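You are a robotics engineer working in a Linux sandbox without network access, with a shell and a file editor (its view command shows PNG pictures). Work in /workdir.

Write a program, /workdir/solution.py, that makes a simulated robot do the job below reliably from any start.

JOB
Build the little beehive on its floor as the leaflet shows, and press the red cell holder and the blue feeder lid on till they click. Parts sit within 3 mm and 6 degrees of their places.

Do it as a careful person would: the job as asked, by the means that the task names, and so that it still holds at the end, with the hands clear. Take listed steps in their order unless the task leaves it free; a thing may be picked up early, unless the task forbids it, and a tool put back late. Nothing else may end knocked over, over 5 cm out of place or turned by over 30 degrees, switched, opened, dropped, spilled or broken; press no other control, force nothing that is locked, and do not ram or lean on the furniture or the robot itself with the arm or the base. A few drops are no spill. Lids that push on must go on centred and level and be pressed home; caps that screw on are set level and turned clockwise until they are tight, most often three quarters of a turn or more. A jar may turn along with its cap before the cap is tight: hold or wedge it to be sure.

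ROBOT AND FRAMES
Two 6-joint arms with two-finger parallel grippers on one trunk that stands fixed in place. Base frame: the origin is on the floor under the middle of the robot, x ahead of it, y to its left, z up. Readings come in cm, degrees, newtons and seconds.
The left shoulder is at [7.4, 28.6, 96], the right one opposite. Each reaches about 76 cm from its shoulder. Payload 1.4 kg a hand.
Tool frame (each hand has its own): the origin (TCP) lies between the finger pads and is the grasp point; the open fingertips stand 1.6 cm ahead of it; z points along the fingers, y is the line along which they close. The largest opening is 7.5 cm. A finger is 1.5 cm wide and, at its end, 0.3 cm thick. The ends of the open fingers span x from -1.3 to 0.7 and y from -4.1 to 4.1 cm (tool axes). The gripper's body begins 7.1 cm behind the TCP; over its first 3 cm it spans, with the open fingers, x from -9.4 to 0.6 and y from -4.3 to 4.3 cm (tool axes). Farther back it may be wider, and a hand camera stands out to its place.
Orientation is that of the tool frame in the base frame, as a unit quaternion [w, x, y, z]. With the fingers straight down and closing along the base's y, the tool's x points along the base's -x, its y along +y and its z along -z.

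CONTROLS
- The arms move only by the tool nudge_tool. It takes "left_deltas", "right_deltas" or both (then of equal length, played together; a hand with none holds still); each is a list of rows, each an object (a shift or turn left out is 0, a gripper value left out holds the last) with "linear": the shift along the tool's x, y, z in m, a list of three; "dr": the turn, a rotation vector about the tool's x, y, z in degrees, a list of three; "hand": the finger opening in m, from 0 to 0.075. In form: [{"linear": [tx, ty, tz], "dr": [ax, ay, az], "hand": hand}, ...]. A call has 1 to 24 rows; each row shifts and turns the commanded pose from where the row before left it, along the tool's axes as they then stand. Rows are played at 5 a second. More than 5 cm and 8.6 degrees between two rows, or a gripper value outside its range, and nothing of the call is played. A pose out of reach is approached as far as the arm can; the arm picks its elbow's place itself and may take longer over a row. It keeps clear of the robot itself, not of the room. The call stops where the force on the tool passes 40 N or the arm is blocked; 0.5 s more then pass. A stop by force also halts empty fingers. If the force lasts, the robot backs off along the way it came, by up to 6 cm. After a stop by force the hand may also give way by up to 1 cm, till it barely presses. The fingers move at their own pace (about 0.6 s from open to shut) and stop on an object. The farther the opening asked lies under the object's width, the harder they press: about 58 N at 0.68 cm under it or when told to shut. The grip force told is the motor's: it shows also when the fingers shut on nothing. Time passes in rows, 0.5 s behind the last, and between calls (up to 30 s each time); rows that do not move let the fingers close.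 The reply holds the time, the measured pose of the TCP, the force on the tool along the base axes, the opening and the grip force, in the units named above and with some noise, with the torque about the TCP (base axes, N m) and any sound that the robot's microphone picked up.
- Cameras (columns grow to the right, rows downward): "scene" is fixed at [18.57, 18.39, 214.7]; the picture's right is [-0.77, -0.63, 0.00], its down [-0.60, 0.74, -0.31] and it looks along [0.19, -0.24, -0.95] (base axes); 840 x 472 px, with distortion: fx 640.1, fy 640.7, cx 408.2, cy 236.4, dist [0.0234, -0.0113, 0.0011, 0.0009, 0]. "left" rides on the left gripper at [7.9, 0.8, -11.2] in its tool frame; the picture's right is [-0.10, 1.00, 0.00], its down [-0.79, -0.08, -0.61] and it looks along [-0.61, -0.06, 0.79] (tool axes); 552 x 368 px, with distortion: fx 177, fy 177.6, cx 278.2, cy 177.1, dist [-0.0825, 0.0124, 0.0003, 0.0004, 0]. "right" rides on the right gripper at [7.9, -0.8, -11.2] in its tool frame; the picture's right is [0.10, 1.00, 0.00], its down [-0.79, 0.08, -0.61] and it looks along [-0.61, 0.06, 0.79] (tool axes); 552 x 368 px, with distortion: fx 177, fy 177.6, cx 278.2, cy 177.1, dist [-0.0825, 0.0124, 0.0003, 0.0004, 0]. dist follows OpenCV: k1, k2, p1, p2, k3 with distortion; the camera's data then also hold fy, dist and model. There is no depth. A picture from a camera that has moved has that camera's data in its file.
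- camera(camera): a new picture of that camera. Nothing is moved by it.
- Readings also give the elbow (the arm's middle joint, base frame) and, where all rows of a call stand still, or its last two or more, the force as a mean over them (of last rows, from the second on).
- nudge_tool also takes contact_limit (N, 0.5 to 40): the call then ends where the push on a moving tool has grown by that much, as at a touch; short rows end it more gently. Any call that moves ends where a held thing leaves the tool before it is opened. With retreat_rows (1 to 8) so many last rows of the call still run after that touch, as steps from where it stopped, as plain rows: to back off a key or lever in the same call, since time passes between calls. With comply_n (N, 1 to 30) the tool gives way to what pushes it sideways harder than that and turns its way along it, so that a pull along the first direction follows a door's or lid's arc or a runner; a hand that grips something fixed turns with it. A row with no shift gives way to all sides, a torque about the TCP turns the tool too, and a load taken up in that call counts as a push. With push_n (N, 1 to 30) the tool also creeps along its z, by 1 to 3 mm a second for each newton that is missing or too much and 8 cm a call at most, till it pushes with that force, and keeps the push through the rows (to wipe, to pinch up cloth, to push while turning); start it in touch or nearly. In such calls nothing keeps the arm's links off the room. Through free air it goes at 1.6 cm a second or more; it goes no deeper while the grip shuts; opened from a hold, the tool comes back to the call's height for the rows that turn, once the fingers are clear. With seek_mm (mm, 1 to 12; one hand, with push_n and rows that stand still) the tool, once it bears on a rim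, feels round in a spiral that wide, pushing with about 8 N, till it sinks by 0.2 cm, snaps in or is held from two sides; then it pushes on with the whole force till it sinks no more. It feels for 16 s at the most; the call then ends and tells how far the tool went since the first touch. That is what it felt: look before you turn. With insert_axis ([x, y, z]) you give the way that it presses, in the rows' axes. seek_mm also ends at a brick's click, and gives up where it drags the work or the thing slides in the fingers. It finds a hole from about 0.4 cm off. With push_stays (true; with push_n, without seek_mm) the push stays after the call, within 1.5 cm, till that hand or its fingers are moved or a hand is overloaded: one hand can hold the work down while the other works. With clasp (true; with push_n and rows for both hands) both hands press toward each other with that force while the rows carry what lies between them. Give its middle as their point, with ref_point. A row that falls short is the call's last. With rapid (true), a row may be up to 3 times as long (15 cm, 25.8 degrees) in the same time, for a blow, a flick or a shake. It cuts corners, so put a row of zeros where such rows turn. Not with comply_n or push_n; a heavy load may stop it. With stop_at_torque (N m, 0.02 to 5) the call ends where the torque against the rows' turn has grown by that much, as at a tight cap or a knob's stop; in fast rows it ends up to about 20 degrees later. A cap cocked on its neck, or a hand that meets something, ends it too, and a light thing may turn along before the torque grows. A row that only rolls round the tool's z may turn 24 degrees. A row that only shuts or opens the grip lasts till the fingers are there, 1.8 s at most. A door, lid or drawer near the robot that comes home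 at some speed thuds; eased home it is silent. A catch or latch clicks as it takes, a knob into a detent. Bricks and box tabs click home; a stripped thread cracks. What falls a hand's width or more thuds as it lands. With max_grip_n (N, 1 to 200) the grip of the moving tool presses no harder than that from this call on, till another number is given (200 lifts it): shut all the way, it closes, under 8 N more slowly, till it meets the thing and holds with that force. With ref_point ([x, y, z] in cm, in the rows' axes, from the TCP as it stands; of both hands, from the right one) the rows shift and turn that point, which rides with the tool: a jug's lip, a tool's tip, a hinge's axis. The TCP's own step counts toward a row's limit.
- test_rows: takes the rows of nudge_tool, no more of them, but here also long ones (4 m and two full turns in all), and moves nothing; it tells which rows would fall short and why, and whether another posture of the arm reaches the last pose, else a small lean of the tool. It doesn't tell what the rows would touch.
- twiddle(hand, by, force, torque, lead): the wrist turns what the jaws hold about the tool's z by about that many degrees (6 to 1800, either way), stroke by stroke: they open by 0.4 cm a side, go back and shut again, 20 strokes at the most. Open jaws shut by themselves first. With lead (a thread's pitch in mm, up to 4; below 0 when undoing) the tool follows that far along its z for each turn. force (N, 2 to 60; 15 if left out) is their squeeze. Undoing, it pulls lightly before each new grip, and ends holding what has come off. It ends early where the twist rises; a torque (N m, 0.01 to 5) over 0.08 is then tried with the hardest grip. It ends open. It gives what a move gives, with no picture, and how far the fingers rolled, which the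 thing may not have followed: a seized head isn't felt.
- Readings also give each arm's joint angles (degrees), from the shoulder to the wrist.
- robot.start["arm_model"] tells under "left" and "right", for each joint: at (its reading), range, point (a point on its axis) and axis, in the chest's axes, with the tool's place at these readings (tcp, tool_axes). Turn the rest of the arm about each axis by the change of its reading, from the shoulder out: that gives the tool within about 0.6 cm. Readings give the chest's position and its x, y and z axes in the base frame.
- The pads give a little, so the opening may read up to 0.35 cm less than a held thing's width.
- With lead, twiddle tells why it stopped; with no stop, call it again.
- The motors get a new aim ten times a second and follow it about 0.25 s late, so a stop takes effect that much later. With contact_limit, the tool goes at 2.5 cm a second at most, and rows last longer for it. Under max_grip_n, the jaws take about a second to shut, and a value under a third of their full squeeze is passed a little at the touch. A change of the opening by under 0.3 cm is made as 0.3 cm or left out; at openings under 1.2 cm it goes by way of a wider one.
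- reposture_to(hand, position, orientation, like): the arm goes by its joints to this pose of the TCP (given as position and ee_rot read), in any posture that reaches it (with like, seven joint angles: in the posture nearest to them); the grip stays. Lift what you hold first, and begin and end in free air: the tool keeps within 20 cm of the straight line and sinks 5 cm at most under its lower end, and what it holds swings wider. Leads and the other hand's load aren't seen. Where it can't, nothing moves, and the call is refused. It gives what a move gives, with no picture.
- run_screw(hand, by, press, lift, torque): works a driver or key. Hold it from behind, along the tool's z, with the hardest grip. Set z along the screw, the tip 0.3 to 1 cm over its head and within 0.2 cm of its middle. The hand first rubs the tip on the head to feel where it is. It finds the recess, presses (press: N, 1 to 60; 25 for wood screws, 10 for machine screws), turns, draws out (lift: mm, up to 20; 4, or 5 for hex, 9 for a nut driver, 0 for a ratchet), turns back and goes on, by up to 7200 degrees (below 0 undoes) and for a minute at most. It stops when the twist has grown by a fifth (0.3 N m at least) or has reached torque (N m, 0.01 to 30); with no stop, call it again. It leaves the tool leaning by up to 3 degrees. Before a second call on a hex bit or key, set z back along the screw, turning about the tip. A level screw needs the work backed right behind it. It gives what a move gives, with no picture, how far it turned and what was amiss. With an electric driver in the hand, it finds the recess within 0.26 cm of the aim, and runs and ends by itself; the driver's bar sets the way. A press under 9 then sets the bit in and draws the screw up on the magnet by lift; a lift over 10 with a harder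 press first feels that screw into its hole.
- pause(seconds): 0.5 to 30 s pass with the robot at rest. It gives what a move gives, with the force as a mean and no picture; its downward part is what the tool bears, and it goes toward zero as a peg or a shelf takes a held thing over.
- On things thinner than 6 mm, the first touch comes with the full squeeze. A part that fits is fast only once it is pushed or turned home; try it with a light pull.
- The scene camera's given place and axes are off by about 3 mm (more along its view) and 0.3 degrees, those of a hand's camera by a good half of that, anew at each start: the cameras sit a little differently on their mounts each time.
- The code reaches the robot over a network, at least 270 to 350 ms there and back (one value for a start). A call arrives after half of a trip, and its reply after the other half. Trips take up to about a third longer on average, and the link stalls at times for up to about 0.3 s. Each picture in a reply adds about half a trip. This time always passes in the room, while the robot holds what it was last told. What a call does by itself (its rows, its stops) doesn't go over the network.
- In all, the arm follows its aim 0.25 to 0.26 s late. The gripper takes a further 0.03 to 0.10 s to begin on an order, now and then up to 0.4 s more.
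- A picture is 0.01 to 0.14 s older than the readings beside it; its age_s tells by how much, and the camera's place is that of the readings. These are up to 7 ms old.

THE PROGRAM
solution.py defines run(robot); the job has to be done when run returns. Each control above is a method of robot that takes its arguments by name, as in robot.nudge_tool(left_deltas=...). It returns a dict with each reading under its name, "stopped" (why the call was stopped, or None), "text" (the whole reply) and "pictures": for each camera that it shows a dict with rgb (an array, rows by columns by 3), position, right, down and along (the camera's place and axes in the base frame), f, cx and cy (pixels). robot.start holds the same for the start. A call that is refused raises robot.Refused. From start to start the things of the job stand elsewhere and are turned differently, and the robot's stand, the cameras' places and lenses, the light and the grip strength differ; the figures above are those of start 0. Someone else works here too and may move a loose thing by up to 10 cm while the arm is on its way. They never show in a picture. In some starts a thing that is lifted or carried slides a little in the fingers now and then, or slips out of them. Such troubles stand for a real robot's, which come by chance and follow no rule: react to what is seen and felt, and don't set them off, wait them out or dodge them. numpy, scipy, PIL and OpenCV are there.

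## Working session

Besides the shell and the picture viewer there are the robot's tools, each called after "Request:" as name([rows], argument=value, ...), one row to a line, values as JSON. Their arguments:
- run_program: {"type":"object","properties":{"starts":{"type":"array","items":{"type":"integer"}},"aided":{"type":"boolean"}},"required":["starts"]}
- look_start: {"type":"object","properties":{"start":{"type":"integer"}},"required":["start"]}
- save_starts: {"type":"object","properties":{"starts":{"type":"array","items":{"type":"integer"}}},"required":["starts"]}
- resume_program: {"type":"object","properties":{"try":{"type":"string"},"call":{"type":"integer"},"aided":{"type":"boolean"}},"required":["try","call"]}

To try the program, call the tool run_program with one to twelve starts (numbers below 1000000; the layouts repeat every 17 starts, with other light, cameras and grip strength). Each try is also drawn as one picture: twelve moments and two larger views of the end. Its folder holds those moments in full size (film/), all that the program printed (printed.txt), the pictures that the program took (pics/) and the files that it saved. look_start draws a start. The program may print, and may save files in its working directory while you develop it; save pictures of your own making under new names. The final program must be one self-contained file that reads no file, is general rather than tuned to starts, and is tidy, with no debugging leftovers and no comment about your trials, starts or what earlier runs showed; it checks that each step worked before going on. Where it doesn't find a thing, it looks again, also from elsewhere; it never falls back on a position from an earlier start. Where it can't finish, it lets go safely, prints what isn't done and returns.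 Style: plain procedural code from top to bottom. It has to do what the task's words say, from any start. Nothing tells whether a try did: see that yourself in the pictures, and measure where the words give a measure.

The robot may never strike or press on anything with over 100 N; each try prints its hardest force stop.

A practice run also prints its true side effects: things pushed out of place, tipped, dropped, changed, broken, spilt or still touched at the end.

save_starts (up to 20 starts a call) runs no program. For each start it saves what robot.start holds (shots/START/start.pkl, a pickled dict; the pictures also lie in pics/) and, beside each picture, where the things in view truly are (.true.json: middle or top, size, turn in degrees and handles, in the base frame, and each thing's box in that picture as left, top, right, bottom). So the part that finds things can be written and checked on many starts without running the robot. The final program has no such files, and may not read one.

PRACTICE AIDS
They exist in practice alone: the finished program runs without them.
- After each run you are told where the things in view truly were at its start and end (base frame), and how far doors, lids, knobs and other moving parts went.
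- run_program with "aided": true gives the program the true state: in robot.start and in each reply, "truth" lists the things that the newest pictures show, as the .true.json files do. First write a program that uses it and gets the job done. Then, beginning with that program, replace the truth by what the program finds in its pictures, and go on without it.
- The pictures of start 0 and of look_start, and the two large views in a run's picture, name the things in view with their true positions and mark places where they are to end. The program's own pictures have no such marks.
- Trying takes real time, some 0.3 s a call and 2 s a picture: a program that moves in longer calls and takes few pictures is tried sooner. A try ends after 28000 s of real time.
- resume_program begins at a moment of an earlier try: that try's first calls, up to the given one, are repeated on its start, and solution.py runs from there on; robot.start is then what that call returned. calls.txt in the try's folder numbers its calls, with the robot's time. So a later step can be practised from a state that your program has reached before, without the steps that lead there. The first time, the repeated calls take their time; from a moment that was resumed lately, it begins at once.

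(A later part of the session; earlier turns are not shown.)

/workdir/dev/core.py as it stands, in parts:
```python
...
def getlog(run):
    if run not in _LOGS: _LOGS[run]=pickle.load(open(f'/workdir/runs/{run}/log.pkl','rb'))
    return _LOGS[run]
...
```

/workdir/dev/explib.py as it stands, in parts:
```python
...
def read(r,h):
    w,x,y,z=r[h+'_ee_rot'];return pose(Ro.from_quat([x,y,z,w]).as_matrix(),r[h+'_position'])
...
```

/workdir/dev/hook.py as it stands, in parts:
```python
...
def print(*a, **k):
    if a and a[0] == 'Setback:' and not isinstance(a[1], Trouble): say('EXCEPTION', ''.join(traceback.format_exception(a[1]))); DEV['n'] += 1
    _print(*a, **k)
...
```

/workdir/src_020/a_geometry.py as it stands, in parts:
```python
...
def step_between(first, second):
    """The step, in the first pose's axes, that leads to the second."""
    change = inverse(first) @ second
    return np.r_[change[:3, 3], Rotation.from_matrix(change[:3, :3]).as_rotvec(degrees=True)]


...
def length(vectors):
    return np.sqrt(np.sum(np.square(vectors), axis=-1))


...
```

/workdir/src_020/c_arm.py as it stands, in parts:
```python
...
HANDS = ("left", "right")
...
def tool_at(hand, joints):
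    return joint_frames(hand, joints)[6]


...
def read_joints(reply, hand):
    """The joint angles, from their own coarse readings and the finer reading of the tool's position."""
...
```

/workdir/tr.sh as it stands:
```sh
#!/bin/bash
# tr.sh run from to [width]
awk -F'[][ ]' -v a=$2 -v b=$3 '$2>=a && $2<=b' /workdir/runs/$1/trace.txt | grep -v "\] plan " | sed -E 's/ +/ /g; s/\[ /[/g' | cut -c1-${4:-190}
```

```bash
cd /workdir; grep -n "=== build_in\|TROUBLE\|thud\|STOPPED" runs/020_start25/trace.txt | cut -c1-200; ./tr.sh 020_start25 560 720 250 | sed -E 's/\| floor.*//' | cut -c1-200
```

```text
232:[185 418s] === build_in grille None
279:[237 513s] === build_in block None
338:[304 648s] === build_in box None
381:[352 741s] === build_in frame 1 None
421:[394 821s] === build_in frame 2 None
472:[449 928s] === build_in frame 3 None
525:[506 1038s] === build_in frame 4 None
574:[557 1135s] === build_in dummy None
642:[644 1290s] TROUBLE the crown won't go in
673:[688 1373s] === build_in crown None
711:[730 1461s] === build_in holder None
742:[766 1534s] === build_in dish None
773:[802 1606s] === build_in cup None
818:[850 1702s] === build_in lid None
830:[862 1731s] TROUBLE the fingers missed the roof
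888:[933 1878s] === build_in roof None
[560 1146s] travel left [-21. 28. 116. 4. -17. -24.] err [0.19 -0.36 0.41 1.16 0.91 0.37]
[561 1146s] look 0.6s all 0.79 l:0.47,1.2 | crown n429 s0.98 c0.49 e0.98 d0.03,0.1
[562 1150s] creep l ask [0.84 0.09 -2.46] got [0.55 0. -2.74] dq [0.77 4.59 0. -5.09 0.63 0. ] err [-0.12 0.3 -0.08 0.61 0.35 0.01]
[563 1152s] creep l ask [0.33 0.09 0.14] got [0.3 0.15 0.13] dq [0. 0. 0. -0.75 -0.67 0. ] err [0.07 0.01 -0.05 0.19 -0. -0.01]
[564 1152s] look 0.3s all 0.81 l:0.15,0.3 | crown n404 s1.00 c0.50 e0.99 d0.04,0.2
[565 1155s] creep l ask [0.11 0.03 -2.06] got [0.09 0.01 -2.1 ] dq [0. 3.58 0. -3.08 -0.35 -0.47] err [-0.02 0.09 -0.07 0.1 0.02 -0.02]
[566 1157s] grip left 0 1.35 58.1
[567 1160s] creep l ask [0.21 -0.08 3.48] got [0.43 -0.18 3.84] dq [0. -5.87 0. 4.64 0. 0. ] err [-0.02 -0.49 0.05 -0.26 0.01 -0. ]
[568 1160s] look 0.4s all 0.81 l:0.04,0.1 | crown n371 s0.97 c0.46 e0.96 d0.02,0.7
[568 1160s] === pick crown None
[570 1167s] travel right [-15. -32. 110. 78. 0. 0.] err [0.5 -0.45 -0.61 0.03 0.5 0.7 ]
[573 1174s] travel left [-45. 47. 56. 53. -25. -42.] err [0.18 -0.65 0.67 -0.47 0.15 0.22]
[575 1179s] travel right [-5. 42. 78. 49. -69. -1.] err [-0.41 -1.19 1.45 -1.89 0.73 0.75]
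[577 1179s] look 1.9s all 0.83 l:0.42,0.9 r:0.47,0.6 | crown n638 s0.92 c0.49 e0.92 d0.02,0.2 MISS [0.08 0.21 3.39 -0.15 0.47 1.03] 
[578 1184s] creep l ask [-0.16 -0.03 -1.94] got [-0.07 0.17 -2.3 ] dq [0. -1.13 6.46 -6. 0.64 0.9 ] err [0.14 0.13 0.57 -0.47 -0.25 0.11]
[579 1186s] creep l ask [-0.06 -0.2 0.37] got [0.01 -0.2 0.13] dq [0. 0. -0.9 0.79 0.63 0. ] err [0.04 0.07 0.46 -0.66 -0.03 -0.01]
[581 1186s] look 1.2s all 0.85 l:0.15,0.3 r:0.07,0.0 | crown n603 s0.96 c0.46 e0.95 d0.02,0.0 MISS [0.1 -0.08 1.26 -0.32 -0.14 -0.23] 
[582 1191s] creep l RU ask [0.13 0.01 -0.06] got [0.09 0.05 -0.13] dq [0. 0.13 0. -0.27 -0.35 0. ] err [0.02 0.21 -0.3 0.4 0.07 0. ]
[582 1191s] poised crown miss 0.564 h 0.39
[584 1191s] look 1.2s all 0.87 l:0.07,0.1 r:0.04,0.1 | crown n611 s0.96 c0.45 e0.95 d0.01,0.2 MISS [0.09 0.02 1.18 -0.24 0.07 -0.05] 
[585 1196s] creep l ask [-0.09 0.09 -0.94] got [-0.05 0.01 -0.53] dq [0. 1.06 0. 0. 0. 0. ] err [-0.04 -0.4 -0.1 0.02 -0.02 0.01]
[587 1196s] look 1.2s all 0.87 l:0.09,0.1 r:0.04,0.1 | crown n618 s0.96 c0.48 e0.95 d0.01,0.1 MISS [-0.01 -0.07 0.6 -0.47 0.55 -0.09] 
[588 1200s] creep l ask [-0.05 0.05 -0.5 ] got [-0.02 -0.02 -0. ] dq [0. 0.56 0. 0. 0. 0. ] err [-0.03 -0.57 0. 0. 0.01 -0. ]
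[590 1200s] look 1.1s all 0.87 l:0.03,0.0 r:0.03,0.1 | crown n622 s0.97 c0.50 e0.96 d0.00,0.1 MISS [-0.01 -0.07 0.6 -0.44 0.58 -0.11] 
[591 1204s] creep l ask [0.08 -0.08 0.8 ] got [0.13 -0.08 0.94] dq [0. -0.9 0. 0. 0. 0. ] err [0.04 -0.18 0.08 -0.13 -0.01 -0. ]
[593 1204s] look 1.1s all 0.86 l:0.04,0.2 r:0.02,0.1 | crown n624 s0.95 c0.50 e0.94 d0.00,0.1 MISS [0.12 0.06 1.54 0.2 -0.15 -0.07] 
[594 1209s] creep l ask [-0.11 0.11 -1.3 ] got [-0.06 0.07 -0.63] dq [0. 1.45 0. 0. 0. 0. ] err [0.02 -0.72 -0.08 0.11 0.03 -0. ]
[596 1209s] look 1.1s all 0.88 l:0.03,0.1 r:0.05,0.1 | crown n618 s0.97 c0.50 e0.96 d0.01,0.1 MISS [0.05 -0.01 0.92 -0.32 0.44 0.11] 
[597 1213s] creep l ask [-0.06 0.06 -0.68] got [0.11 -0.04 0.06] dq [0. 0.76 0. 0. 0. 0. ] err [0.05 -0.55 -0.49 0.2 -0.01 0. ]
[599 1213s] look 1.1s all 0.87 l:0.03,0.1 r:0.03,0.1 | crown n630 s0.97 c0.48 e0.97 d0.01,0.1 MISS [0.13 0.08 0.99 -0.29 0.39 0.12] 
[600 1218s] creep l ask [-0.09 0.09 0.46] got [-0.15 0.14 0.18] dq [0. -0.59 0. 0.5 0. 0. ] err [-0.01 0.5 -0.41 0.49 0. -0. ]
[602 1218s] look 1.2s all 0.88 l:0.05,0.1 r:0.05,0.1 | crown n612 s0.97 c0.49 e0.97 d0.01,0.0 MISS [-0.07 -0.09 1.14 -0.68 0.73 0.07] 
[603 1222s] creep l RU ask [0.14 -0.19 0.06] got [0.2 -0.33 0.12] dq [0. 0. 0. -0.58 0.11 0. ] err [-0.1 0.03 -0.09 -0.27 -0.12 0.01]
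[604 1225s] creep l RU ask [-0.07 0.13 -0.03] got [-0.1 0.11 -0.04] dq [0. 0. 0. 0.34 -0.16 0. ] err [-0.02 0.02 -0.05 0.1 0.07 -0.01]
[604 1225s] poised crown miss 0.572 h 0.48
[606 1225s] look 1.2s all 0.87 l:0.08,0.1 r:0.04,0.1 | crown n623 s0.96 c0.48 e0.96 d0.00,0.1 MISS [0.09 0.09 1.25 -0.27 0.48 0.15] 
[607 1229s] creep l ask [-0.09 0.09 -1.01] got [-0.03 0.06 -0.56] dq [0. 1.13 0. 0. 0. 0. ] err [0.02 -0.5 -0.01 -0.03 -0. 0.1 ]
[609 1229s] look 1.2s all 0.88 l:0.02,0.1 r:0.03,0.1 | crown n626 s0.95 c0.51 e0.95 d0.01,0.1 MISS [0. 0.04 0.68 -0.66 0.87 0.06] 
[610 1234s] creep l ask [-0.05 0.05 -0.5 ] got [-0.01 -0.02 -0.01] dq [0. 0.56 0. 0. 0. 0. ] err [-0.02 -0.51 -0.07 0.05 -0. -0.09]
[612 1234s] look 1.1s all 0.88 l:0.02,0.1 r:0.01,0.0 | crown n624 s0.96 c0.48 e0.95 d0.00,0.1 MISS [0. 0.04 0.67 -0.68 0.88 0.06] 
[613 1238s] creep l ask [-0.02 0.02 0.79] got [0.1 0.01 1.18] dq [0. -0.93 0. 0.35 0. 0. ] err [0.08 -0.18 -0.5 0.35 0.01 0.1 ]
[614 1240s] creep l ask [-0.06 0.06 -0.41] got [0.02 0.04 -0.36] dq [0. 0. 0.88 -0.72 0. 0. ] err [0.04 0. -0.05 -0.15 -0.01 0.01]
[616 1240s] look 1.2s all 0.85 l:0.13,0.1 r:0.03,0.1 | crown n630 s0.95 c0.47 e0.94 d0.01,0.1 MISS [0.1 0.11 1.52 0.06 0.19 0.05] 
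[617 1245s] creep l RU ask [0.01 0.08 -0.3 ] got [0.11 0.16 -0.22] dq [0. 0.35 0. 0. -0.22 0. ] err [0.05 -0.03 -0.07 0.02 -0.29 0. ]
[618 1248s] creep l RU ask [-0.08 -0.09 -0.03] got [-0.12 -0.17 -0. ] dq [0. 0. 0. 0. 0.45 0.15] err [-0.06 -0.02 -0.02 -0.01 0.07 -0.06]
[619 1250s] creep l RU ask [0.04 0.06 0.02] got [-0.01 -0.01 0.03] dq [0. 0. 0. 0. -0.25 0.11] err [-0.04 -0.06 0.06 -0.06 0.14 -0.12]
[620 1253s] creep l RU ask [0.04 0.08 -0.12] got [0.08 0.07 -0.02] dq [0. 0.15 0. 0. -0.26 0.11] err [0.05 -0.03 -0.15 0.05 0.08 0.09]
[620 1253s] poised crown miss 0.938 h 0.57
[622 1253s] look 1.1s all 0.85 l:0.06,0.1 r:0.04,0.1 | crown n632 s0.95 c0.51 e0.95 d0.01,0.1 MISS [-0.03 0.21 1.32 0.16 0.85 0.01] 
[623 1258s] creep l RU ask [-0.04 -0.05 -0.02] got [-0.07 -0.1 0.05] dq [0. 0. 0. 0. 0.24 0. ] err [-0.07 -0.08 0.03 -0.03 -0.05 -0. ]
[624 1260s] creep l RU ask [0.02 0.05 -0.14] got [0.02 0.02 -0.11] dq [0. 0.16 0. 0. -0.16 0. ] err [0. -0. -0.06 0.01 0.06 0. ]
[625 1263s] creep l RU ask [-0.04 0.04 -0.02] got [0.01 -0.01 0.02] dq [0. 0. 0. 0.14 0. 0. ] err [-0. -0.05 0.07 -0.24 -0. 0. ]
[626 1266s] creep l RU ask [-0.05 0.05 -0.02] got [-0.03 0.04 -0.01] dq [0. 0. 0. 0.18 0. 0. ] err [0.01 -0.01 0.01 -0.06 -0. 0. ]
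[626 1266s] poised crown miss 0.733 h 0.51
[628 1266s] look 1.1s all 0.87 l:0.06,0.1 r:0.01,0.1 | crown n630 s0.97 c0.49 e0.97 d0.00,0.1 MISS [-0.01 0.18 1.26 -0.01 0.89 -0.05] 
[629 1270s] creep l ask [-0.09 0.09 -1.01] got [-0.04 -0.02 -0.55] dq [0. 1.13 0. 0. 0. 0. ] err [-0.01 -0.42 -0.17 0.02 0.1 0. ]
[631 1270s] look 1.2s all 0.87 l:0.03,0.1 r:0.02,0.0 | crown n622 s0.97 c0.48 e0.96 d0.01,0.1 MISS [-0.03 0.12 0.71 -0.44 1.02 -0.15] 
[632 1274s] creep l ask [-0.05 0.05 -0.5 ] got [0.01 -0.01 0.01] dq [0. 0.56 0. 0. 0. 0. ] err [0. -0.56 -0.01 -0.02 0. -0. ]
[634 1274s] look 1.2s all 0.87 l:0.01,0.0 r:0.02,0.0 | crown n626 s0.96 c0.48 e0.96 d0.00,0.0 MISS [-0.01 0.13 0.72 -0.43 0.99 -0.16] 
[635 1279s] creep l ask [-0.07 0.04 0.75] got [-0.1 0.14 0.15] dq [0. -0.91 0. 0.53 0. -0.44] err [0.07 0.66 0. 0.04 0.01 -0.16]
[636 1281s] creep l ask [-0.01 -0.14 0.6 ] got [-0.01 -0.11 0.38] dq [0. -0.7 0. 0. 0.38 0. ] err [0.03 0.26 -0.02 -0. 0.01 0. ]
[638 1281s] look 1.2s all 0.87 l:0.08,0.2 r:0.03,0.0 | crown n614 s0.97 c0.48 e0.96 d0.02,0.0 MISS [0.06 -0.05 1.21 -0.68 0.47 0.2 ] 
[639 1285s] creep l ask [-0.09 0.09 -0.97] got [0.03 0.01 -0.39] dq [0. 1.08 0. 0. 0. 0. ] err [0.03 -0.64 0.03 -0.2 -0.01 0. ]
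[641 1285s] look 1.2s all 0.87 l:0.02,0.1 r:0.04,0.0 | crown n614 s0.97 c0.47 e0.96 d0.01,0.0 MISS [0.04 -0.02 0.83 -0.81 0.61 0.06] 
[642 1290s] creep l ask [-0.06 0.06 -0.59] got [0.01 -0.05 -0.01] dq [0. 0.66 0. 0. 0. 0. ] err [-0.03 -0.62 -0.02 -0.09 0. 0. ]
[644 1290s] look 1.2s all 0.87 l:0.04,0.1 r:0.02,0.1 | crown n615 s0.97 c0.45 e0.96 d0.00,0.0 MISS [0.04 0.01 0.81 -0.79 0.54 0.01] 
[644 1290s] TROUBLE the crown won't go in
[645 1293s] bear 0 [0.1, 0.1, -1.4] [45.68 -5.08 89.59]
[646 1295s] creep l ask [0.02 -0.02 1. ] got [0.21 -0.21 1.13] dq [0. 0. -2.31 2.45 0. 0. ] err [0. 0.03 -0.19 -0.47 0. -0. ]
[647 1298s] creep l ask [-0.1 0.1 2.36] got [0.19 -0.08 2.51] dq [0. 0. -5.53 6.1 0. 0. ] err [0.08 0.23 -0.56 -0.32 0.01 0.1 ]
[648 1299s] bear 0 [2.7, -2.1, 0.2] [49.67 -18.74 94.16]
[651 1308s] travel left [15. -32. 110. 78. 0. 0.] err [0.51 -0.49 -0.64 -0.24 0.09 0.5 ]
[653 1313s] travel right [-15. -32. 110. 78. 0. 0.] err [0.92 -0.59 -0.45 0.05 0.28 0.6 ]
[656 1313s] look 2.3s all 0.86 l:1.01,1.1 r:0.11,1.0 | crown n407 s0.95 c0.50 e0.95 d0.01,0.0
[659 1328s] travel left [-46. 46. 59. 51. -25. -42.] err [0.33 -0.88 0.71 -0.05 0.79 0.52]
[661 1332s] travel right [-9. 44. 73. 65. -69. -13.] err [-0.32 -1.46 1.75 -1.85 0.6 0.6 ]
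[663 1332s] look 1.8s all 0.84 l:0.92,1.2 r:0.29,0.9 | crown n626 s0.94 c0.49 e0.93 d0.01,0.1 MISS [0.15 -0.29 3.04 -0.37 1.02 -0.24] 
[664 1338s] creep l ask [0.34 0.09 -1.59] got [0.31 0.22 -1.72] dq [0.49 0. 3.69 -4.21 0.52 0. ] err [0.1 -0.07 0.32 -0.04 0.08 0.01]
[666 1338s] look 1.3s all 0.85 l:0.19,0.2 r:0.04,0.1 | crown n631 s0.96 c0.49 e0.96 d0.00,0.0 MISS [0.01 -0.2 1.3 -0.44 0.42 -0.23] 
[667 1343s] creep l RU ask [0.24 -0.07 -0.09] got [0.24 -0.08 0.34] dq [0. 0.22 0. -0.63 -0.42 0. ] err [-0.07 -0.5 0.04 0.06 -0.19 0.01]
[668 1345s] creep l RU ask [-0.04 0.02 -0.44] got [-0. 0.02 -0.18] dq [0. 0.49 0. 0. 0. -0.19] err [0.01 -0.28 -0.01 -0.01 -0. 0.19]
[668 1345s] poised crown miss 0.334 h 0.73
[670 1345s] look 1.2s all 0.87 l:0.05,0.1 r:0.04,0.1 | crown n650 s0.95 c0.51 e0.94 d0.50,1.0 MISS [0.06 0.08 0.99 -0.75 0.2 -0.09] 
[671 1350s] creep l ask [-0.06 0.06 -0.74] got [-0.05 0.01 -0.31] dq [0. 0.83 0. 0. 0. 0. ] err [-0.03 -0.42 -0.14 0.15 0.01 0.09]
[673 1350s] look 1.1s all 0.87 l:0.03,0.1 r:0.03,0.1 | crown n650 s0.95 c0.45 e0.95 d0.00,0.2 MISS [-0. 0.02 0.66 -1.11 0.59 -0.05] 
[674 1354s] creep l ask [-0.05 0.05 -0.5 ] got [-0.03 0.05 -0.12] dq [0. 0.56 0. 0. 0. 0. ] err [0.02 -0.47 0.05 0.06 -0.01 -0.09]
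[676 1354s] look 1.2s all 0.89 l:0.03,0.2 r:0.04,0.0 | crown n653 s0.97 c0.50 e0.96 d0.01,0.1 MISS [-0.04 -0.05 0.54 -1.12 0.72 -0.35] 
[677 1358s] creep l ask [0.08 -0.08 0.86] got [0.07 -0.11 0.83] dq [0. -0.96 0. 0. 0. 0. ] err [-0.03 0.06 -0.03 -0.03 0.01 -0.01]
[679 1358s] look 1.2s all 0.86 l:0.02,0.1 r:0.01,0.1 | crown n656 s0.95 c0.50 e0.94 d0.00,0.1 MISS [0.09 0.07 1.38 -0.55 0.01 -0.13] 
[680 1362s] creep l ask [-0.09 0.09 -1.14] got [-0.08 0.06 -1.16] dq [0. 1.27 0. 0. 0. 0. ] err [-0.02 0.08 -0.08 -0.01 0.01 0.1 ]
[682 1362s] look 1.2s all 0.88 l:0.02,0.3 r:0.03,0.1 | crown n657 s0.95 c0.47 e0.94 d0.01,0.0 MISS [-0.04 -0.07 0.21 -1.16 0.67 -0.22] 
[682 1362s] === pass_rim crown None
[683 1367s] creep l ask [0.04 -0.04 -0.71] got [0. -0.01 -0.12] dq [0. -0.96 3.65 -3.89 0. 0. ] err [-0.03 -0.41 -0.58 0.89 -0.1 -0.1 ]
[684 1368s] grip left 3.5500000000000003 3.51 0.0
[685 1370s] creep l ask [0.02 -0.02 1. ] got [0.21 -0.2 1.11] dq [0. 0. -2.36 2.63 0. 0. ] err [0.01 0.03 -0.12 -0.53 0. -0. ]
[686 1373s] creep l ask [-0.03 0.03 3.37] got [0.15 -0.11 3.38] dq [0. 0. -7.94 8.75 0. 0. ] err [0.06 0.17 -0.2 -0.38 0.11 0.01]
[688 1373s] look 1.2s all 0.90 l:0.07,0.2 r:0.14,0.1 
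[688 1373s] === build_in crown None
[690 1383s] travel left [15. -32. 110. 78. 0. 0.] err [-0.02 -0.14 -0.79 -0.07 -0.28 -0.2 ]
[693 1390s] travel right [11. 58. 57. 49. -27. -64.] err [-0.13 -0.86 0.31 -0.35 -0.49 0.27]
[694 1390s] look 0.5s all 0.76 r:0.34,0.5 | holder n107 s0.97 c0.98 e0.94 d0.13,0.0
[695 1394s] creep r ask [0.1 -0.22 -2.84] got [0.31 -0.08 -2.58] dq [0. 3.26 0. -2.05 0.81 0. ] err [0.08 -0.51 0.59 -0.99 -0.1 -0.01]
[696 1396s] creep r ask [-0.24 -0.16 -0.08] got [-0.18 -0.21 -0.05] dq [0. 0. 0. 0.67 0.38 0. ] err [-0.09 0.01 -0.07 -0.04 -0.08 0. ]
[697 1396s] look 0.3s all 0.80 r:0.10,0.2 | holder n109 s0.94 c0.93 e0.92 d0.03,0.0
[698 1399s] creep r ask [0.03 0.14 -2.34] got [0.08 0.04 -2.42] dq [0. 2.79 0. -2.13 -0.44 0. ] err [-0. 0.04 0.07 -0.17 0.34 0. ]
[699 1401s] grip right 0 2.58 58.2
[700 1404s] creep r ask [0.12 0.02 3.48] got [-0.21 -0.03 2.83] dq [0. -4.08 0. 2.99 0. 0. ] err [0.01 0.74 -0.11 0.37 0. -0.01]
[701 1404s] look 0.3s all 0.73 r:0.06,0.1 | holder n72 s0.85 c0.86 e0.83 d0.06,0.9
[701 1404s] === pick holder None
[704 1414s] travel right [28. 21. 93. 34. -2. -4.] err [-0.04 -0.07 -0.76 1.24 -0.13 -0.08]
[706 1419s] travel left [-21. 9. 109. 13. 47. 29.] err [0.17 0.37 -0.77 0.98 -0.48 -0.4 ]
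[708 1419s] look 1.5s all 0.82 l:0.54,0.7 r:0.23,0.4 | holder n106 s0.86 c0.87 e0.84 d0.07,1.2 MISS [-0.09 -0.29 4.82 0.92 0.23 0. ] 
[709 1425s] creep r ask [0.46 0.18 -3.47] got [0.56 0.17 -3.23] dq [0. 3.06 3.41 -5.48 0. -0.7 ] err [-0.1 0.09 -0.66 0.56 -0.1 -0.1 ]
[711 1425s] look 0.8s all 0.78 l:0.09,0.2 r:0.05,0.2 | holder n106 s0.82 c0.82 e0.81 d0.10,0.2 MISS [0.05 0.01 1.59 -0.07 0.15 -0. ] 
[712 1429s] creep r RU ask [0.07 0.08 -0.45] got [0.02 0.02 -0.52] dq [0. 0.67 0. -0.4 0. 0.54] err [-0.04 0.05 0.03 0.12 0.01 0.05]
[713 1432s] creep r RU ask [0.04 0.05 0.02] got [0.05 0.04 0.05] dq [0. 0. 0. -0.15 0. 0.37] err [-0.03 -0.02 -0.03 0.03 -0.03 -0.07]
[713 1432s] poised holder miss 0.189 h 0.47
[715 1432s] look 0.9s all 0.78 l:0.03,0.0 r:0.03,0.1 | holder n98 s0.86 c0.76 e0.84 d0.03,0.5 MISS [-0.03 0.11 1.07 -0.95 0.72 -0. ] 
[716 1436s] creep r ask [-0.1 -0.05 -0.9 ] got [-0.03 -0.01 -0.54] dq [0. 1.18 0. 0. 0. 0. ] err [0.02 -0.46 0. -0.11 0.03 -0.01]
[718 1436s] look 0.9s all 0.77 l:0.03,0.1 r:0.06,0.1 | holder n74 s0.85 c0.77 e0.83 d0.03,0.2 MISS [-0.02 0.02 0.61 -1.4 0.8 -0. ] 
[718 1436s] === pass_rim holder None
[719 1440s] creep r ask [-0.04 -0.06 -0.68] got [-0.03 0.02 -0. ] dq [0. -0.75 3.18 -3.79 0. -0.38] err [0.05 -0.47 -0.86 1.11 -0.02 0.19]
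[720 1442s] creep r ask [0.04 -0.04 -1.18] got [0.08 0.04 -0.15] dq [0. 1.64 0. -0.47 0. -0.64] err [0.03 -1.29 -0.21 0.44 -0.01 0.25]
```

```bash
cd /workdir; echo ---18; ./tr.sh 020_start18 262 292 200; echo ---32; ./tr.sh 020_start32 78 92 200; echo; ./tr.sh 020_start32 760 780 200
```

```text
---18
[262 585s] creep r RU ask [0.09 0.53 -0.27] got [-0.08 0.42 -0.48] dq [1.19 0.42 0. -1.55 2.19 3.23] err [0.04 0.27 0.02 0.38 -0. -0.13]
[263 588s] creep r RU ask [0.15 0.12 0.21] got [0.16 0.11 0.12] dq [0. -0.29 0. -0.35 0. 0. ] err [-0.06 0.23 -0.13 0.1 -0.11 -0. ]
[264 590s] creep r RU ask [0.02 0.02 0.11] got [0.09 -0.03 0.1 ] dq [0. -0.17 0. 0. 0. 0.09] err [-0.11 0.05 -0.03 -0.02 0. -0.09]
[265 593s] creep r RU ask [-0.04 0.03 0.01] got [-0.03 0.08 0.03] dq [0. 0. 0. 0. -0.12 0.2 ] err [0.07 0.02 -0.08 0.01 0.03 -0. ]
[265 593s] poised box miss 1.002 h 0.49
[267 593s] look 1.0s all 0.85 l:0.05,0.2 r:0.06,0.1 | box n1136 s0.86 c0.86 e0.86 d0.01,0.0 MISS [-0.13 -0.21 1.38 0.53 -0.67 0.01] | floor n164 s0.79 c0.49 e0.79 d0.02,0.0
[268 597s] creep r ask [-0.16 -0.12 -0.86] got [-0.16 -0.08 -0.78] dq [0. 1.31 0. 0. 0. 0. ] err [0.09 -0.09 -0.07 0.06 0.1 0.01]
[270 597s] look 0.9s all 0.83 l:0.05,0.2 r:0.05,0.2 | box n1119 s0.85 c0.87 e0.85 d0.00,0.0 MISS [0.09 0.06 0.44 1.41 -1.25 -0.07] | floor n203 s0.66 c0.51 e0.66 d0.04,0.0
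[271 602s] creep r ask [-0.09 -0.07 -0.44] got [-0. 0.01 -0.14] dq [0. 0.67 0. 0. 0. 0. ] err [0.05 -0.38 -0.14 0.07 0.08 -0.1 ]
[273 602s] look 1.0s all 0.83 l:0.01,0.0 r:0.02,0.1 | box n1122 s0.86 c0.85 e0.86 d0.01,0.0 MISS [0.09 0.11 0.3 1.64 -1.27 -0.25] | floor n218 s0.64 c0.47 e0.67 d0.03,0.2
[273 602s] === pass_rim box None
[274 606s] creep r ask [-0.12 -0.09 -0.77] got [-0.16 -0.17 -0.5 ] dq [0. -1.19 3.95 -4.76 0. 0. ] err [-0.04 -0.04 -0.68 1.17 0.02 -0. ]
[275 608s] creep r ask [0.14 0.11 -0.65] got [0.07 -0.01 -0.08] dq [0. 1.1 0. -0.9 0. 0. ] err [0.02 -0.9 -0.12 0.89 0.19 -0.1 ]
[276 610s] TEXT right hand out of reach, approached as far as the arm can: row 1 (row 1: the arm can't take that pose from this posture; short by 0.0 cm and 4.0 degrees)
[277 611s] RESYNC right
[277 611s] TROUBLE the right arm was hindered
[278 612s] bear 0 [-1.7, 0.5, 1.4] [44.87 8.62 88.4 ]
[279 614s] bear 0 [1.3, 0.8, -0.1] [34.24 -2.56 86.2 ]
[280 616s] creep r ask [0.02 0.02 0.98] got [0.05 0.07 1.31] dq [0. -1.59 0. 0.62 0. 0. ] err [-0.01 -0.54 0.05 0.03 -0.1 0.01]
[281 618s] creep r ask [0.12 0.09 2.15] got [0.23 0.24 2.45] dq [0. -0.57 -4.81 6.72 0. 0. ] err [0.12 -0.42 -0.02 -0.25 0.09 -0. ]
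[282 621s] creep r ask [0.25 0.19 3.46] got [0.36 0.23 3.53] dq [0. -1.71 -5.89 7.51 0. 0. ] err [-0.04 -0.09 -0.01 -0.21 0.02 -0. ]
[284 626s] travel left [15. -32. 110. 78. 0. 0.] err [-0.29 -0.79 -0.7 0.18 -0.01 -0.3 ]
[286 631s] travel right [-15. -32. 110. 78. 0. 0.] err [0.08 -0.18 -0.47 -0.2 -0.28 -0.31]
[289 631s] look 1.8s all 0.87 l:0.78,1.1 r:0.92,0.9
[291 642s] travel right [26. 39. 73. 69. 5. 42.] err [-0.15 -0.34 0.05 0.21 -0.76 -0.47]
[292 642s] look 0.7s all 0.87 r:0.39,0.2 | floor n546 s0.78 c0.45 e0.81 d0.04,0.5 | box n709 s0.88 c0.83 e0.88 d0.21,1.2 MISS [-0.08 -0.04 0.02 -0.44 -0.11 0.41]
---32
[78 194s] creep l ask [-0.3 -0.05 -1.2 ] got [0.04 -0.02 -0.05] dq [0. 2.36 0. -1.11 0. 0.44] err [0.04 -1.97 -0.46 1.57 0.18 -0.33]
[79 196s] grip left 4.74 4.75 0.1
[80 198s] creep l ask [0.01 0. 0.99] got [0.42 0.09 1.42] dq [0. -1.94 0. 1.55 0. 0. ] err [0. -0.79 -0.07 -0.25 -0.01 0. ]
[81 201s] creep l ask [-0.23 -0.04 2.98] got [0.29 0.14 3.46] dq [0. -4.39 -2.61 8.44 0. 0. ] err [0.17 -0.83 -0.07 -0.52 0.02 0.09]
[82 201s] look 0.3s all 0.86 l:0.03,0.1 | holder n106 s0.99 c0.97 e0.96 d0.22,0.0
[82 201s] === set_down holder None
[84 208s] travel right [19. 59. 50. 64. -15. -72.] err [0.22 -0.65 -0.29 -0.15 0.55 0.42]
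[85 208s] look 0.6s all 0.88 r:0.62,0.5 | floor n955 s0.86 c0.72 e0.86 d0.10,0.2
[86 212s] creep r ask [-0.38 -0.25 -3.5 ] got [-0.61 -0.31 -4.39] dq [0. 0. 7.92 -7.5 0.37 0. ] err [0.03 0.73 0.57 -0.42 0.02 -0. ]
[87 214s] creep r ask [0.31 0.07 0.9 ] got [0.31 0.03 1.21] dq [-0.27 -1.06 0. 0. -0.69 0. ] err [-0.01 -0.57 0.4 -0.09 0.12 -0. ]
[88 216s] creep r ask [0.06 0.02 -0.35] got [-0.06 -0. -0.06] dq [0. 0.67 -0.48 0. 0. 0. ] err [0.05 -0.74 0.75 -0.14 0.08 -0.01]
[89 218s] creep r ask [0.12 0.04 -0.28] got [0.57 0.15 0.59] dq [0. 1.34 -1.96 1.21 0. 0. ] err [-0.07 -0.66 -0.67 0.18 -0.08 0.01]
[90 220s] creep r ask [-0.41 -0.14 -0.89] got [-0.16 -0.04 -0.11] dq [0. 1. 0. 0.4 0. 0. ] err [0.01 -0.92 0.06 -0.13 -0. -0.01]
[90 220s] TROUBLE the right hand is blocked
[91 222s] bear 0 [0.7, -0.6, -0.4] [38.71 31.22 81.87]
[92 223s] bear 0 [4.8, 0.7, -0.1] [54.71 -14.61 79.96]

[760 1549s] creep l ask [0.53 -0.13 -2.09] got [0.57 -0.22 -1.97] dq [0. 2.52 0. -1.42 -1.07 -1.08] err [-0.16 -0.08 0. -0.24 -0.44 -0.22]
[762 1549s] look 1.0s all 0.83 l:0.14,0.1 r:0.05,0.1 | lid n385 s0.80 c0.83 e0.79 d0.03,0.6 MISS [0.18 0.01 1.16 1.44 0.05 0. ] | floor n88 s0.91 c0.35 e0.85 d0.01,0.0 | dish n425 s0.83 c0.17 e0.79 d0
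[763 1553s] creep l RU ask [-0.08 -0.06 -0.26] got [-0.12 -0.09 -0.01] dq [0. 0.27 0. 0. 0. -1.31] err [-0.02 -0.37 0.19 -0.11 0.1 0.01]
[763 1553s] poised lid miss 0.495 h 0.75
[765 1553s] look 1.0s all 0.84 l:0.02,0.1 r:0.01,0.1 | lid n387 s0.78 c0.82 e0.78 d0.01,0.1 MISS [0.05 -0.08 1.16 1.02 0.58 -0. ] | floor n91 s0.89 c0.26 e0.86 d0.00,0.0 | dish n420 s0.85 c0.20 e0.81 
[766 1558s] creep l ask [-0.05 0.04 -1.24] got [-0.1 -0.01 -0.97] dq [0. 1.32 0. 0. 0. 0. ] err [-0.07 -0.33 0.06 -0.03 -0.01 0. ]
[768 1558s] look 0.9s all 0.85 l:0.05,0.1 r:0.02,0.1 | lid n322 s0.79 c0.83 e0.79 d0.02,0.2 MISS [-0.02 0.04 0.19 1.8 1.48 -0. ] | floor n97 s0.92 c0.32 e0.87 d0.01,0.0 | dish n327 s0.81 c0.16 e0.80 d
[768 1558s] === pass_rim lid None
[769 1561s] creep l ask [0.02 -0.02 -0.68] got [0.07 -0.09 -0.11] dq [0. -2.17 6.19 -6.16 0. 0. ] err [-0.03 -0.45 -0.27 0.14 0.01 -0. ]
[770 1564s] bear 9 [1.6, -0.9, 9.2] [49.54 -5.38 91.33]
[771 1566s] bear 15 [0.9, 0.3, 14.0] [49.32 -5.29 91.03]
[772 1569s] STOPPED nudge_tool stopped in row 6 (left hand): the arm was blocked; the commanded pose is now the measured one
[772 1569s] TEXT stopped in row 6 (left hand): the arm was blocked; the commanded pose is now the measured one
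[773 1570s] RESYNC left
[773 1570s] TROUBLE the left arm was hindered
[773 1570s] === press_home left None
[774 1571s] bear 0 [1.9, -1.3, 0.9] [49.76 -5.34 91.64]
[775 1573s] grip left 3.8000000000000003 3.82 0.1
[776 1575s] creep l ask [0.02 -0.01 1. ] got [0.18 -0.19 1.29] dq [0. 0. -2.37 2.59 0. 0. ] err [-0. -0.04 -0.3 -0.29 0.1 -0. ]
[777 1578s] creep l ask [-0.01 0.01 3.2 ] got [0.06 -0.01 3.09] dq [0. 0. -7.52 8.02 0. 0. ] err [0.03 -0.1 0.55 -0.74 -0.01 0. ]
[779 1578s] look 1.0s all 0.88 l:0.19,0.2 r:0.03,0.1 | floor n74 s0.86 c0.39 e0.89 d0.02,0.0 | dish n286 s0.81 c0.15 e0.87 d0.09,0.0 | lid n438 s0.92 c0.98 e0.91 d0.21,0.8 MISS [-0.01 -0.01 0.09 0.62 
[779 1578s] TROUBLE the lid doesn't sit right
[780 1581s] bear 0 [1.0, 0.1, -0.5] [49.74 -5.55 95.99]
```

```bash
cd /workdir/dev; export OMP_NUM_THREADS=1 OPENBLAS_NUM_THREADS=1; cat > d43.py <<'E'
from core import *
import os,re
for run in sorted(os.listdir('/workdir/runs')):
    if run[:3] not in ('016','017','020') or not os.path.exists(f'/workdir/runs/{run}/log.pkl'): continue
    T=open(f'/workdir/runs/{run}/trace.txt').read().split('\n')
    C={e[1]:e for e in getlog(run) if e[0]=='call'}
    seq=[];snap=False
    for l in T:
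        m=re.match(r'\[(\d+) \d+s\] (.*)',l)
        if not m: continue
        c,t=int(m[1]),m[2]
        if t.startswith('TEXT heard: snap'): seq.append('SNAP')
        if t.startswith('bear') and not t.startswith('bear 0') or t.startswith('STOPPED') and seq:
            if c in C and c+1 in C:
                r=C[c][3];nx=C[c+1][4]
                h=max(HANDS,key=lambda h:r[h+'_contact_force'][2])
                q=read_joints(r,h);d=nx[h]-q
                seq.append(f"{t.split()[1] if t[0]=='b' else 'STOP'}:F{r[h+'_contact_force'][2]:.0f},d{length(tool_at(h,nx[h])[:3,3]-tool_at(h,q)[:3,3]):.1f},q{np.abs(d).max():.1f}"+(f"[{t[28:70]}]" if t[0]!='b' else ''))
        if t.startswith('=== press_home'): print(run,c,t.split()[2],' '.join(seq));seq=[]
E
python d43.py | cut -c1-260
```

```text
016_start10 608 right 9:F8,d2.0,q2.0 15:F11,d3.5,q3.4 20:F18,d4.8,q4.7 25:F22,d6.0,q5.9 29:F25,d6.6,q6.5 32:F27,d7.5,q7.5 35:F31,d8.3,q8.3
016_start10 675 right 9:F7,d2.1,q1.8 15:F10,d3.6,q3.2 20:F16,d4.5,q4.1 25:F21,d5.9,q5.6 SNAP 29:F24,d6.6,q6.1
016_start10 801 left 9:F8,d2.9,q2.8 SNAP 15:F14,d4.9,q4.7
016_start2 628 right 9:F6,d3.2,q3.4 15:F13,d5.6,q5.3 20:F19,d7.7,q7.1 25:F23,d9.4,q8.3 29:F26,d10.6,q9.3 STOP:F6,d0.0,q0.0[n row 3 (right hand): the arm was blocked ]
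016_start2 696 left 9:F7,d3.0,q2.3 15:F12,d5.5,q4.0 20:F16,d7.4,q5.5 25:F23,d9.2,q6.9 29:F26,d10.4,q7.8 32:F29,d11.6,q9.0 STOP:F5,d0.0,q0.0[n row 3 (left hand): the arm was blocked (]
016_start2 759 left 9:F6,d4.2,q4.1 15:F11,d7.4,q8.2 20:F15,d9.9,q10.4 25:F22,d12.1,q11.7 29:F26,d14.0,q12.9
016_start2 891 left 9:F9,d4.8,q4.3 15:F13,d8.1,q6.7 20:F18,d10.8,q8.8 SNAP 25:F23,d12.9,q10.9
016_start4 548 right 9:F8,d2.9,q2.2 15:F15,d4.8,q3.7 SNAP 20:F18,d6.3,q4.9
016_start4 677 left 9:F8,d6.7,q5.6 STOP:F3,d0.0,q0.0[n row 8 (left hand): the arm was blocked; ]
016_start4 698 left 9:F9,d7.1,q6.2 STOP:F0,d0.2,q1.2[n row 8 (left hand): the arm was blocked (]
016_start4 748 right 9:F5,d2.3,q2.1 15:F14,d4.2,q3.2 20:F18,d5.6,q4.3 SNAP 25:F22,d7.0,q5.7
016_start7 725 left 9:F7,d4.0,q2.7 15:F14,d6.6,q4.7 SNAP 20:F17,d8.6,q6.3
016_start9 870 right 9:F7,d5.7,q3.2 15:F14,d9.1,q6.6 STOP:F1,d0.0,q0.0[n row 5 (right hand): the arm was blocked ]
017_start34 635 right 9:F5,d3.0,q2.5 15:F10,d5.0,q3.8 SNAP 20:F16,d6.6,q5.3
017_start34 742 left 9:F8,d4.9,q4.2 15:F14,d8.2,q6.8 20:F19,d10.7,q9.2 SNAP 25:F24,d13.3,q11.3
017_start35 645 right 9:F9,d3.0,q2.5 15:F12,d5.0,q5.1 20:F18,d6.8,q6.9 25:F23,d8.5,q8.5 29:F26,d9.6,q9.2 STOP:F4,d0.0,q0.0[n row 3 (right hand): the arm was blocked;]
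017_start35 735 right 9:F7,d2.6,q3.3 15:F14,d5.2,q6.0 20:F19,d6.9,q7.4 25:F26,d8.6,q9.0 29:F26,d9.4,q9.4 STOP:F5,d0.0,q0.0[n row 3 (right hand): the arm was blocked;]
017_start35 906 left 9:F9,d3.3,q2.8 SNAP 15:F16,d5.7,q4.8
017_start39 670 right 9:F8,d2.7,q2.2 15:F12,d4.6,q3.9 SNAP 20:F16,d6.0,q5.2
017_start39 787 left 9:F6,d3.5,q2.2 15:F10,d5.8,q4.0 SNAP 20:F16,d7.6,q5.5
017_start41 580 right 9:F8,d3.0,q2.6 15:F13,d5.1,q4.4 20:F17,d6.8,q5.9 SNAP 25:F22,d8.2,q7.1
017_start41 704 left 9:F10,d5.1,q4.4 15:F14,d8.5,q7.3 SNAP 20:F19,d11.2,q9.7
017_start45 602 right 9:F8,d3.1,q2.6 15:F11,d5.0,q3.5 20:F19,d6.8,q4.9 25:F23,d8.4,q6.4 29:F26,d9.5,q7.0 32:F32,d10.6,q8.2 35:F34,d11.5,q9.2
017_start45 654 right 9:F8,d2.7,q2.5 15:F11,d4.4,q3.4 20:F15,d5.8,q4.7 SNAP 25:F21,d7.1,q6.1
017_start45 775 left 9:F11,d6.0,q5.2 SNAP 15:F16,d10.0,q8.8
020_start18 666 right 9:F5,d3.2,q2.9 15:F12,d5.5,q4.0 20:F18,d7.4,q5.3 SNAP 25:F22,d9.1,q6.7
020_start18 792 left 9:F6,d3.4,q2.3 15:F12,d5.8,q4.2 20:F18,d7.8,q5.8 SNAP 25:F23,d9.4,q7.4
020_start19 647 right 9:F7,d2.9,q2.4 15:F12,d5.0,q4.2 20:F17,d6.9,q5.7 SNAP 25:F22,d8.3,q6.8
020_start19 797 left 9:F8,d4.3,q4.0 15:F14,d7.5,q6.6 20:F17,d10.1,q8.5 SNAP 25:F23,d12.4,q9.8
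020_start21 584 right 9:F8,d2.5,q2.4 15:F13,d4.2,q4.0 20:F20,d5.6,q5.5 SNAP 25:F22,d6.8,q6.7
020_start21 723 left 9:F8,d4.1,q3.6 15:F13,d7.3,q6.0 SNAP 20:F17,d9.7,q7.8
020_start23 770 right 9:F6,d3.2,q2.3 15:F11,d5.3,q4.1 20:F16,d7.1,q5.6 SNAP 25:F23,d8.7,q7.0
020_start23 879 left 9:F6,d2.4,q2.2 15:F11,d4.2,q3.9 SNAP 20:F18,d5.7,q5.4
020_start25 724 right 9:F6,d4.5,q4.3 15:F11,d7.6,q6.9 20:F17,d10.2,q9.6 SNAP 25:F22,d12.2,q11.8
020_start25 844 left 9:F8,d4.5,q3.1 15:F16,d7.7,q5.8 SNAP 20:F19,d10.0,q7.4
020_start28 707 right 9:F6,d2.7,q2.7 15:F12,d4.7,q4.3 20:F16,d6.4,q5.6 SNAP 25:F20,d7.7,q6.6
020_start28 828 left 9:F8,d5.6,q6.2 15:F12,d9.8,q9.4 STOP:F4,d0.0,q0.0[n row 6 (left hand): the arm was blocked; ] SNAP
020_start32 654 left 9:F8,d3.8,q3.4 15:F12,d6.5,q5.5 20:F17,d8.8,q6.9 SNAP 25:F20,d10.7,q8.5
020_start32 773 left 9:F9,d6.1,q6.1 15:F14,d10.2,q9.7 STOP:F4,d0.0,q0.0[n row 6 (left hand): the arm was blocked; ]
020_start32 814 right 9:F8,d4.1,q3.6 15:F13,d7.0,q5.3 20:F19,d9.4,q7.1 SNAP 25:F23,d11.4,q8.1
```

```bash
cd /workdir/dev; export OMP_NUM_THREADS=1 OPENBLAS_NUM_THREADS=1; cat > d44.py <<'E'
from core import *
import os,re
for run in sorted(os.listdir('/workdir/runs')):
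    if run[:3] not in ('016','017','020') or not os.path.exists(f'/workdir/runs/{run}/log.pkl'): continue
    T=open(f'/workdir/runs/{run}/trace.txt').read().split('\n')
    C={e[1]:e for e in getlog(run) if e[0]=='call'}
    last=None;stop=''
    for l in T:
        m=re.match(r'\[(\d+) \d+s\] (.*)',l)
        if not m: continue
        c,t=int(m[1]),m[2]
        if t.startswith('STOPPED') and last: stop=t[20:200]
        if t.startswith('bear') and not t.startswith('bear 0') and c+1 in C:
                r=C[c][3];nx=C[c+1][4]
                h=max(HANDS,key=lambda h:r[h+'_contact_force'][2])
                q=read_joints(r,h);d=nx[h]-q;f=float(t.split()[1]);s=step_between(tool_at(h,q),tool_at(h,nx[h]))
                last=f,h[0],d,length(s[:3]),length(s[3:]),np.round(q)
        if t.startswith('=== press_home'):
            if stop or last[3]>9.5: print(run,c,*[np.round(x,1) if not isinstance(x,str) else x for x in last],stop)
            last=None;stop=''
E
python d44.py | cut -c1-300; grep -h "blocked (" /workdir/runs/01[67]*/trace.txt | head -4
```

```text
016_start2 628 29.0 r [-0.1  9.3  4.1  6.4 -0.3  0.8] 10.6 19.9 [ 45.  41.  68.  60. -14. -64.] topped in row 3 (right hand): the arm was blocked (hand on something outside); the commanded pose is now the measured one
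016_start2 696 32.0 l [-0.1  9.   5.9  6.9 -3.   0.4] 11.6 21.9 [-36.  32.  85.  46.  14.  27.] topped in row 3 (left hand): the arm was blocked (hand on something outside); the commanded pose is now the measured one
016_start2 759 29.0 l [-0.   8.6  6.  12.9  1.8 -0. ] 14.0 27.5 [-41.  26.  97.  28.  -7.  -9.] 
016_start2 891 25.0 l [ 0.1  8.8  4.9 10.9 -0.9  0.1] 12.9 24.5 [-42.  41.  65.  46.   4.   4.] 
016_start4 677 9.0 l [ 0.2  3.9  1.6  5.6 -0.2  0. ] 6.7 11.1 [-47.  46.  64.  30.   8.   7.] topped in row 8 (left hand): the arm was blocked; the commanded pose is now the measured one
016_start4 698 9.0 l [ 0.   3.5  2.3  6.2 -0.4 -0.3] 7.1 12.1 [-47.  46.  62.  29.   8.   7.] topped in row 8 (left hand): the arm was blocked (hand on something outside); the commanded pose is now the measured one
016_start9 870 15.0 r [-0.1  5.2  4.1  6.6  0.3 -0. ] 9.1 16.0 [ 32.  39.  74.  37.  -6. -10.] topped in row 5 (right hand): the arm was blocked (hand on something outside); the commanded pose is now the measured one
017_start34 742 25.0 l [-0.2  8.6  5.3 11.3 -1.9 -0.4] 13.3 25.4 [-49.  37.  74.  42.  11.  24.] 
017_start35 645 29.0 r [ 0.   9.2  4.6 -2.2 -1.1  0.1] 9.6 11.6 [ 29.  64.  28.  81.  -2. -15.] topped in row 3 (right hand): the arm was blocked; the commanded pose is now the measured one
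017_start35 735 29.0 r [ 0.1  9.4  4.2 -2.9  2.7 -0. ] 9.4 11.0 [27. 60. 35. 80.  0. 20.] topped in row 3 (right hand): the arm was blocked; the commanded pose is now the measured one
017_start41 704 20.0 l [-0.1  6.8  4.4  9.7 -1.8 -0.3] 11.2 21.1 [-43.  37.  74.  39.  10.  17.] 
017_start45 602 35.0 r [ 0.   9.2  7.3  3.6 -0.6  0.5] 11.5 20.3 [ 14.  30.  90.  46.  -7. -33.] 
017_start45 775 15.0 l [-0.1  5.2  3.8  8.8  0.1 -0.3] 10.0 17.8 [-46.  48.  56.  40.  -2.  -7.] 
020_start19 797 25.0 l [-0.2  8.3  5.   9.8 -0.3  0.4] 12.4 23.1 [-44.  44.  61.  48.   2.   1.] 
020_start21 723 20.0 l [-0.1  7.   3.2  7.8 -0.1 -0.1] 9.7 18.1 [-44.  44.  61.  49.   1.   3.] 
020_start25 724 25.0 r [-0.4  7.   5.1 11.8  0.4 -0.6] 12.2 23.9 [28. 26. 97. 28. -3. -5.] 
020_start25 844 20.0 l [ 0.1  6.6  4.4  7.4 -1.2 -0.1] 10.0 18.5 [-34.  37.  73.  43.   6.   9.] 
020_start28 828 15.0 l [ 0.   5.9  2.3  9.4 -0.  -0.1] 9.8 17.7 [-46.  48.  57.  40.  -2.  -7.] topped in row 6 (left hand): the arm was blocked; the commanded pose is now the measured one
020_start32 654 25.0 l [ 0.3  8.5  3.3  8.3  0.1 -0.1] 10.7 20.1 [-46.  42.  70.  47.   4.  14.] 
020_start32 773 15.0 l [ 0.   6.2  2.4  9.7 -0.2 -0. ] 10.2 18.4 [-39.  41.  69.  32.   4.   3.] topped in row 6 (left hand): the arm was blocked; the commanded pose is now the measured one
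020_start32 814 25.0 r [ 0.2  8.1  5.2  7.8  0.4 -0.2] 11.4 21.2 [30. 41. 65. 51. -2. -2.] 
[627 1263s] STOPPED nudge_tool stopped in row 3 (right hand): the arm was blocked (hand on something outside); the commanded pose is now the measured one
[627 1263s] TEXT stopped in row 3 (right hand): the arm was blocked (hand on something outside); the commanded pose is now the measured one
[695 1386s] STOPPED nudge_tool stopped in row 3 (left hand): the arm was blocked (hand on something outside); the commanded pose is now the measured one
[695 1386s] TEXT stopped in row 3 (left hand): the arm was blocked (hand on something outside); the commanded pose is now the measured one
```

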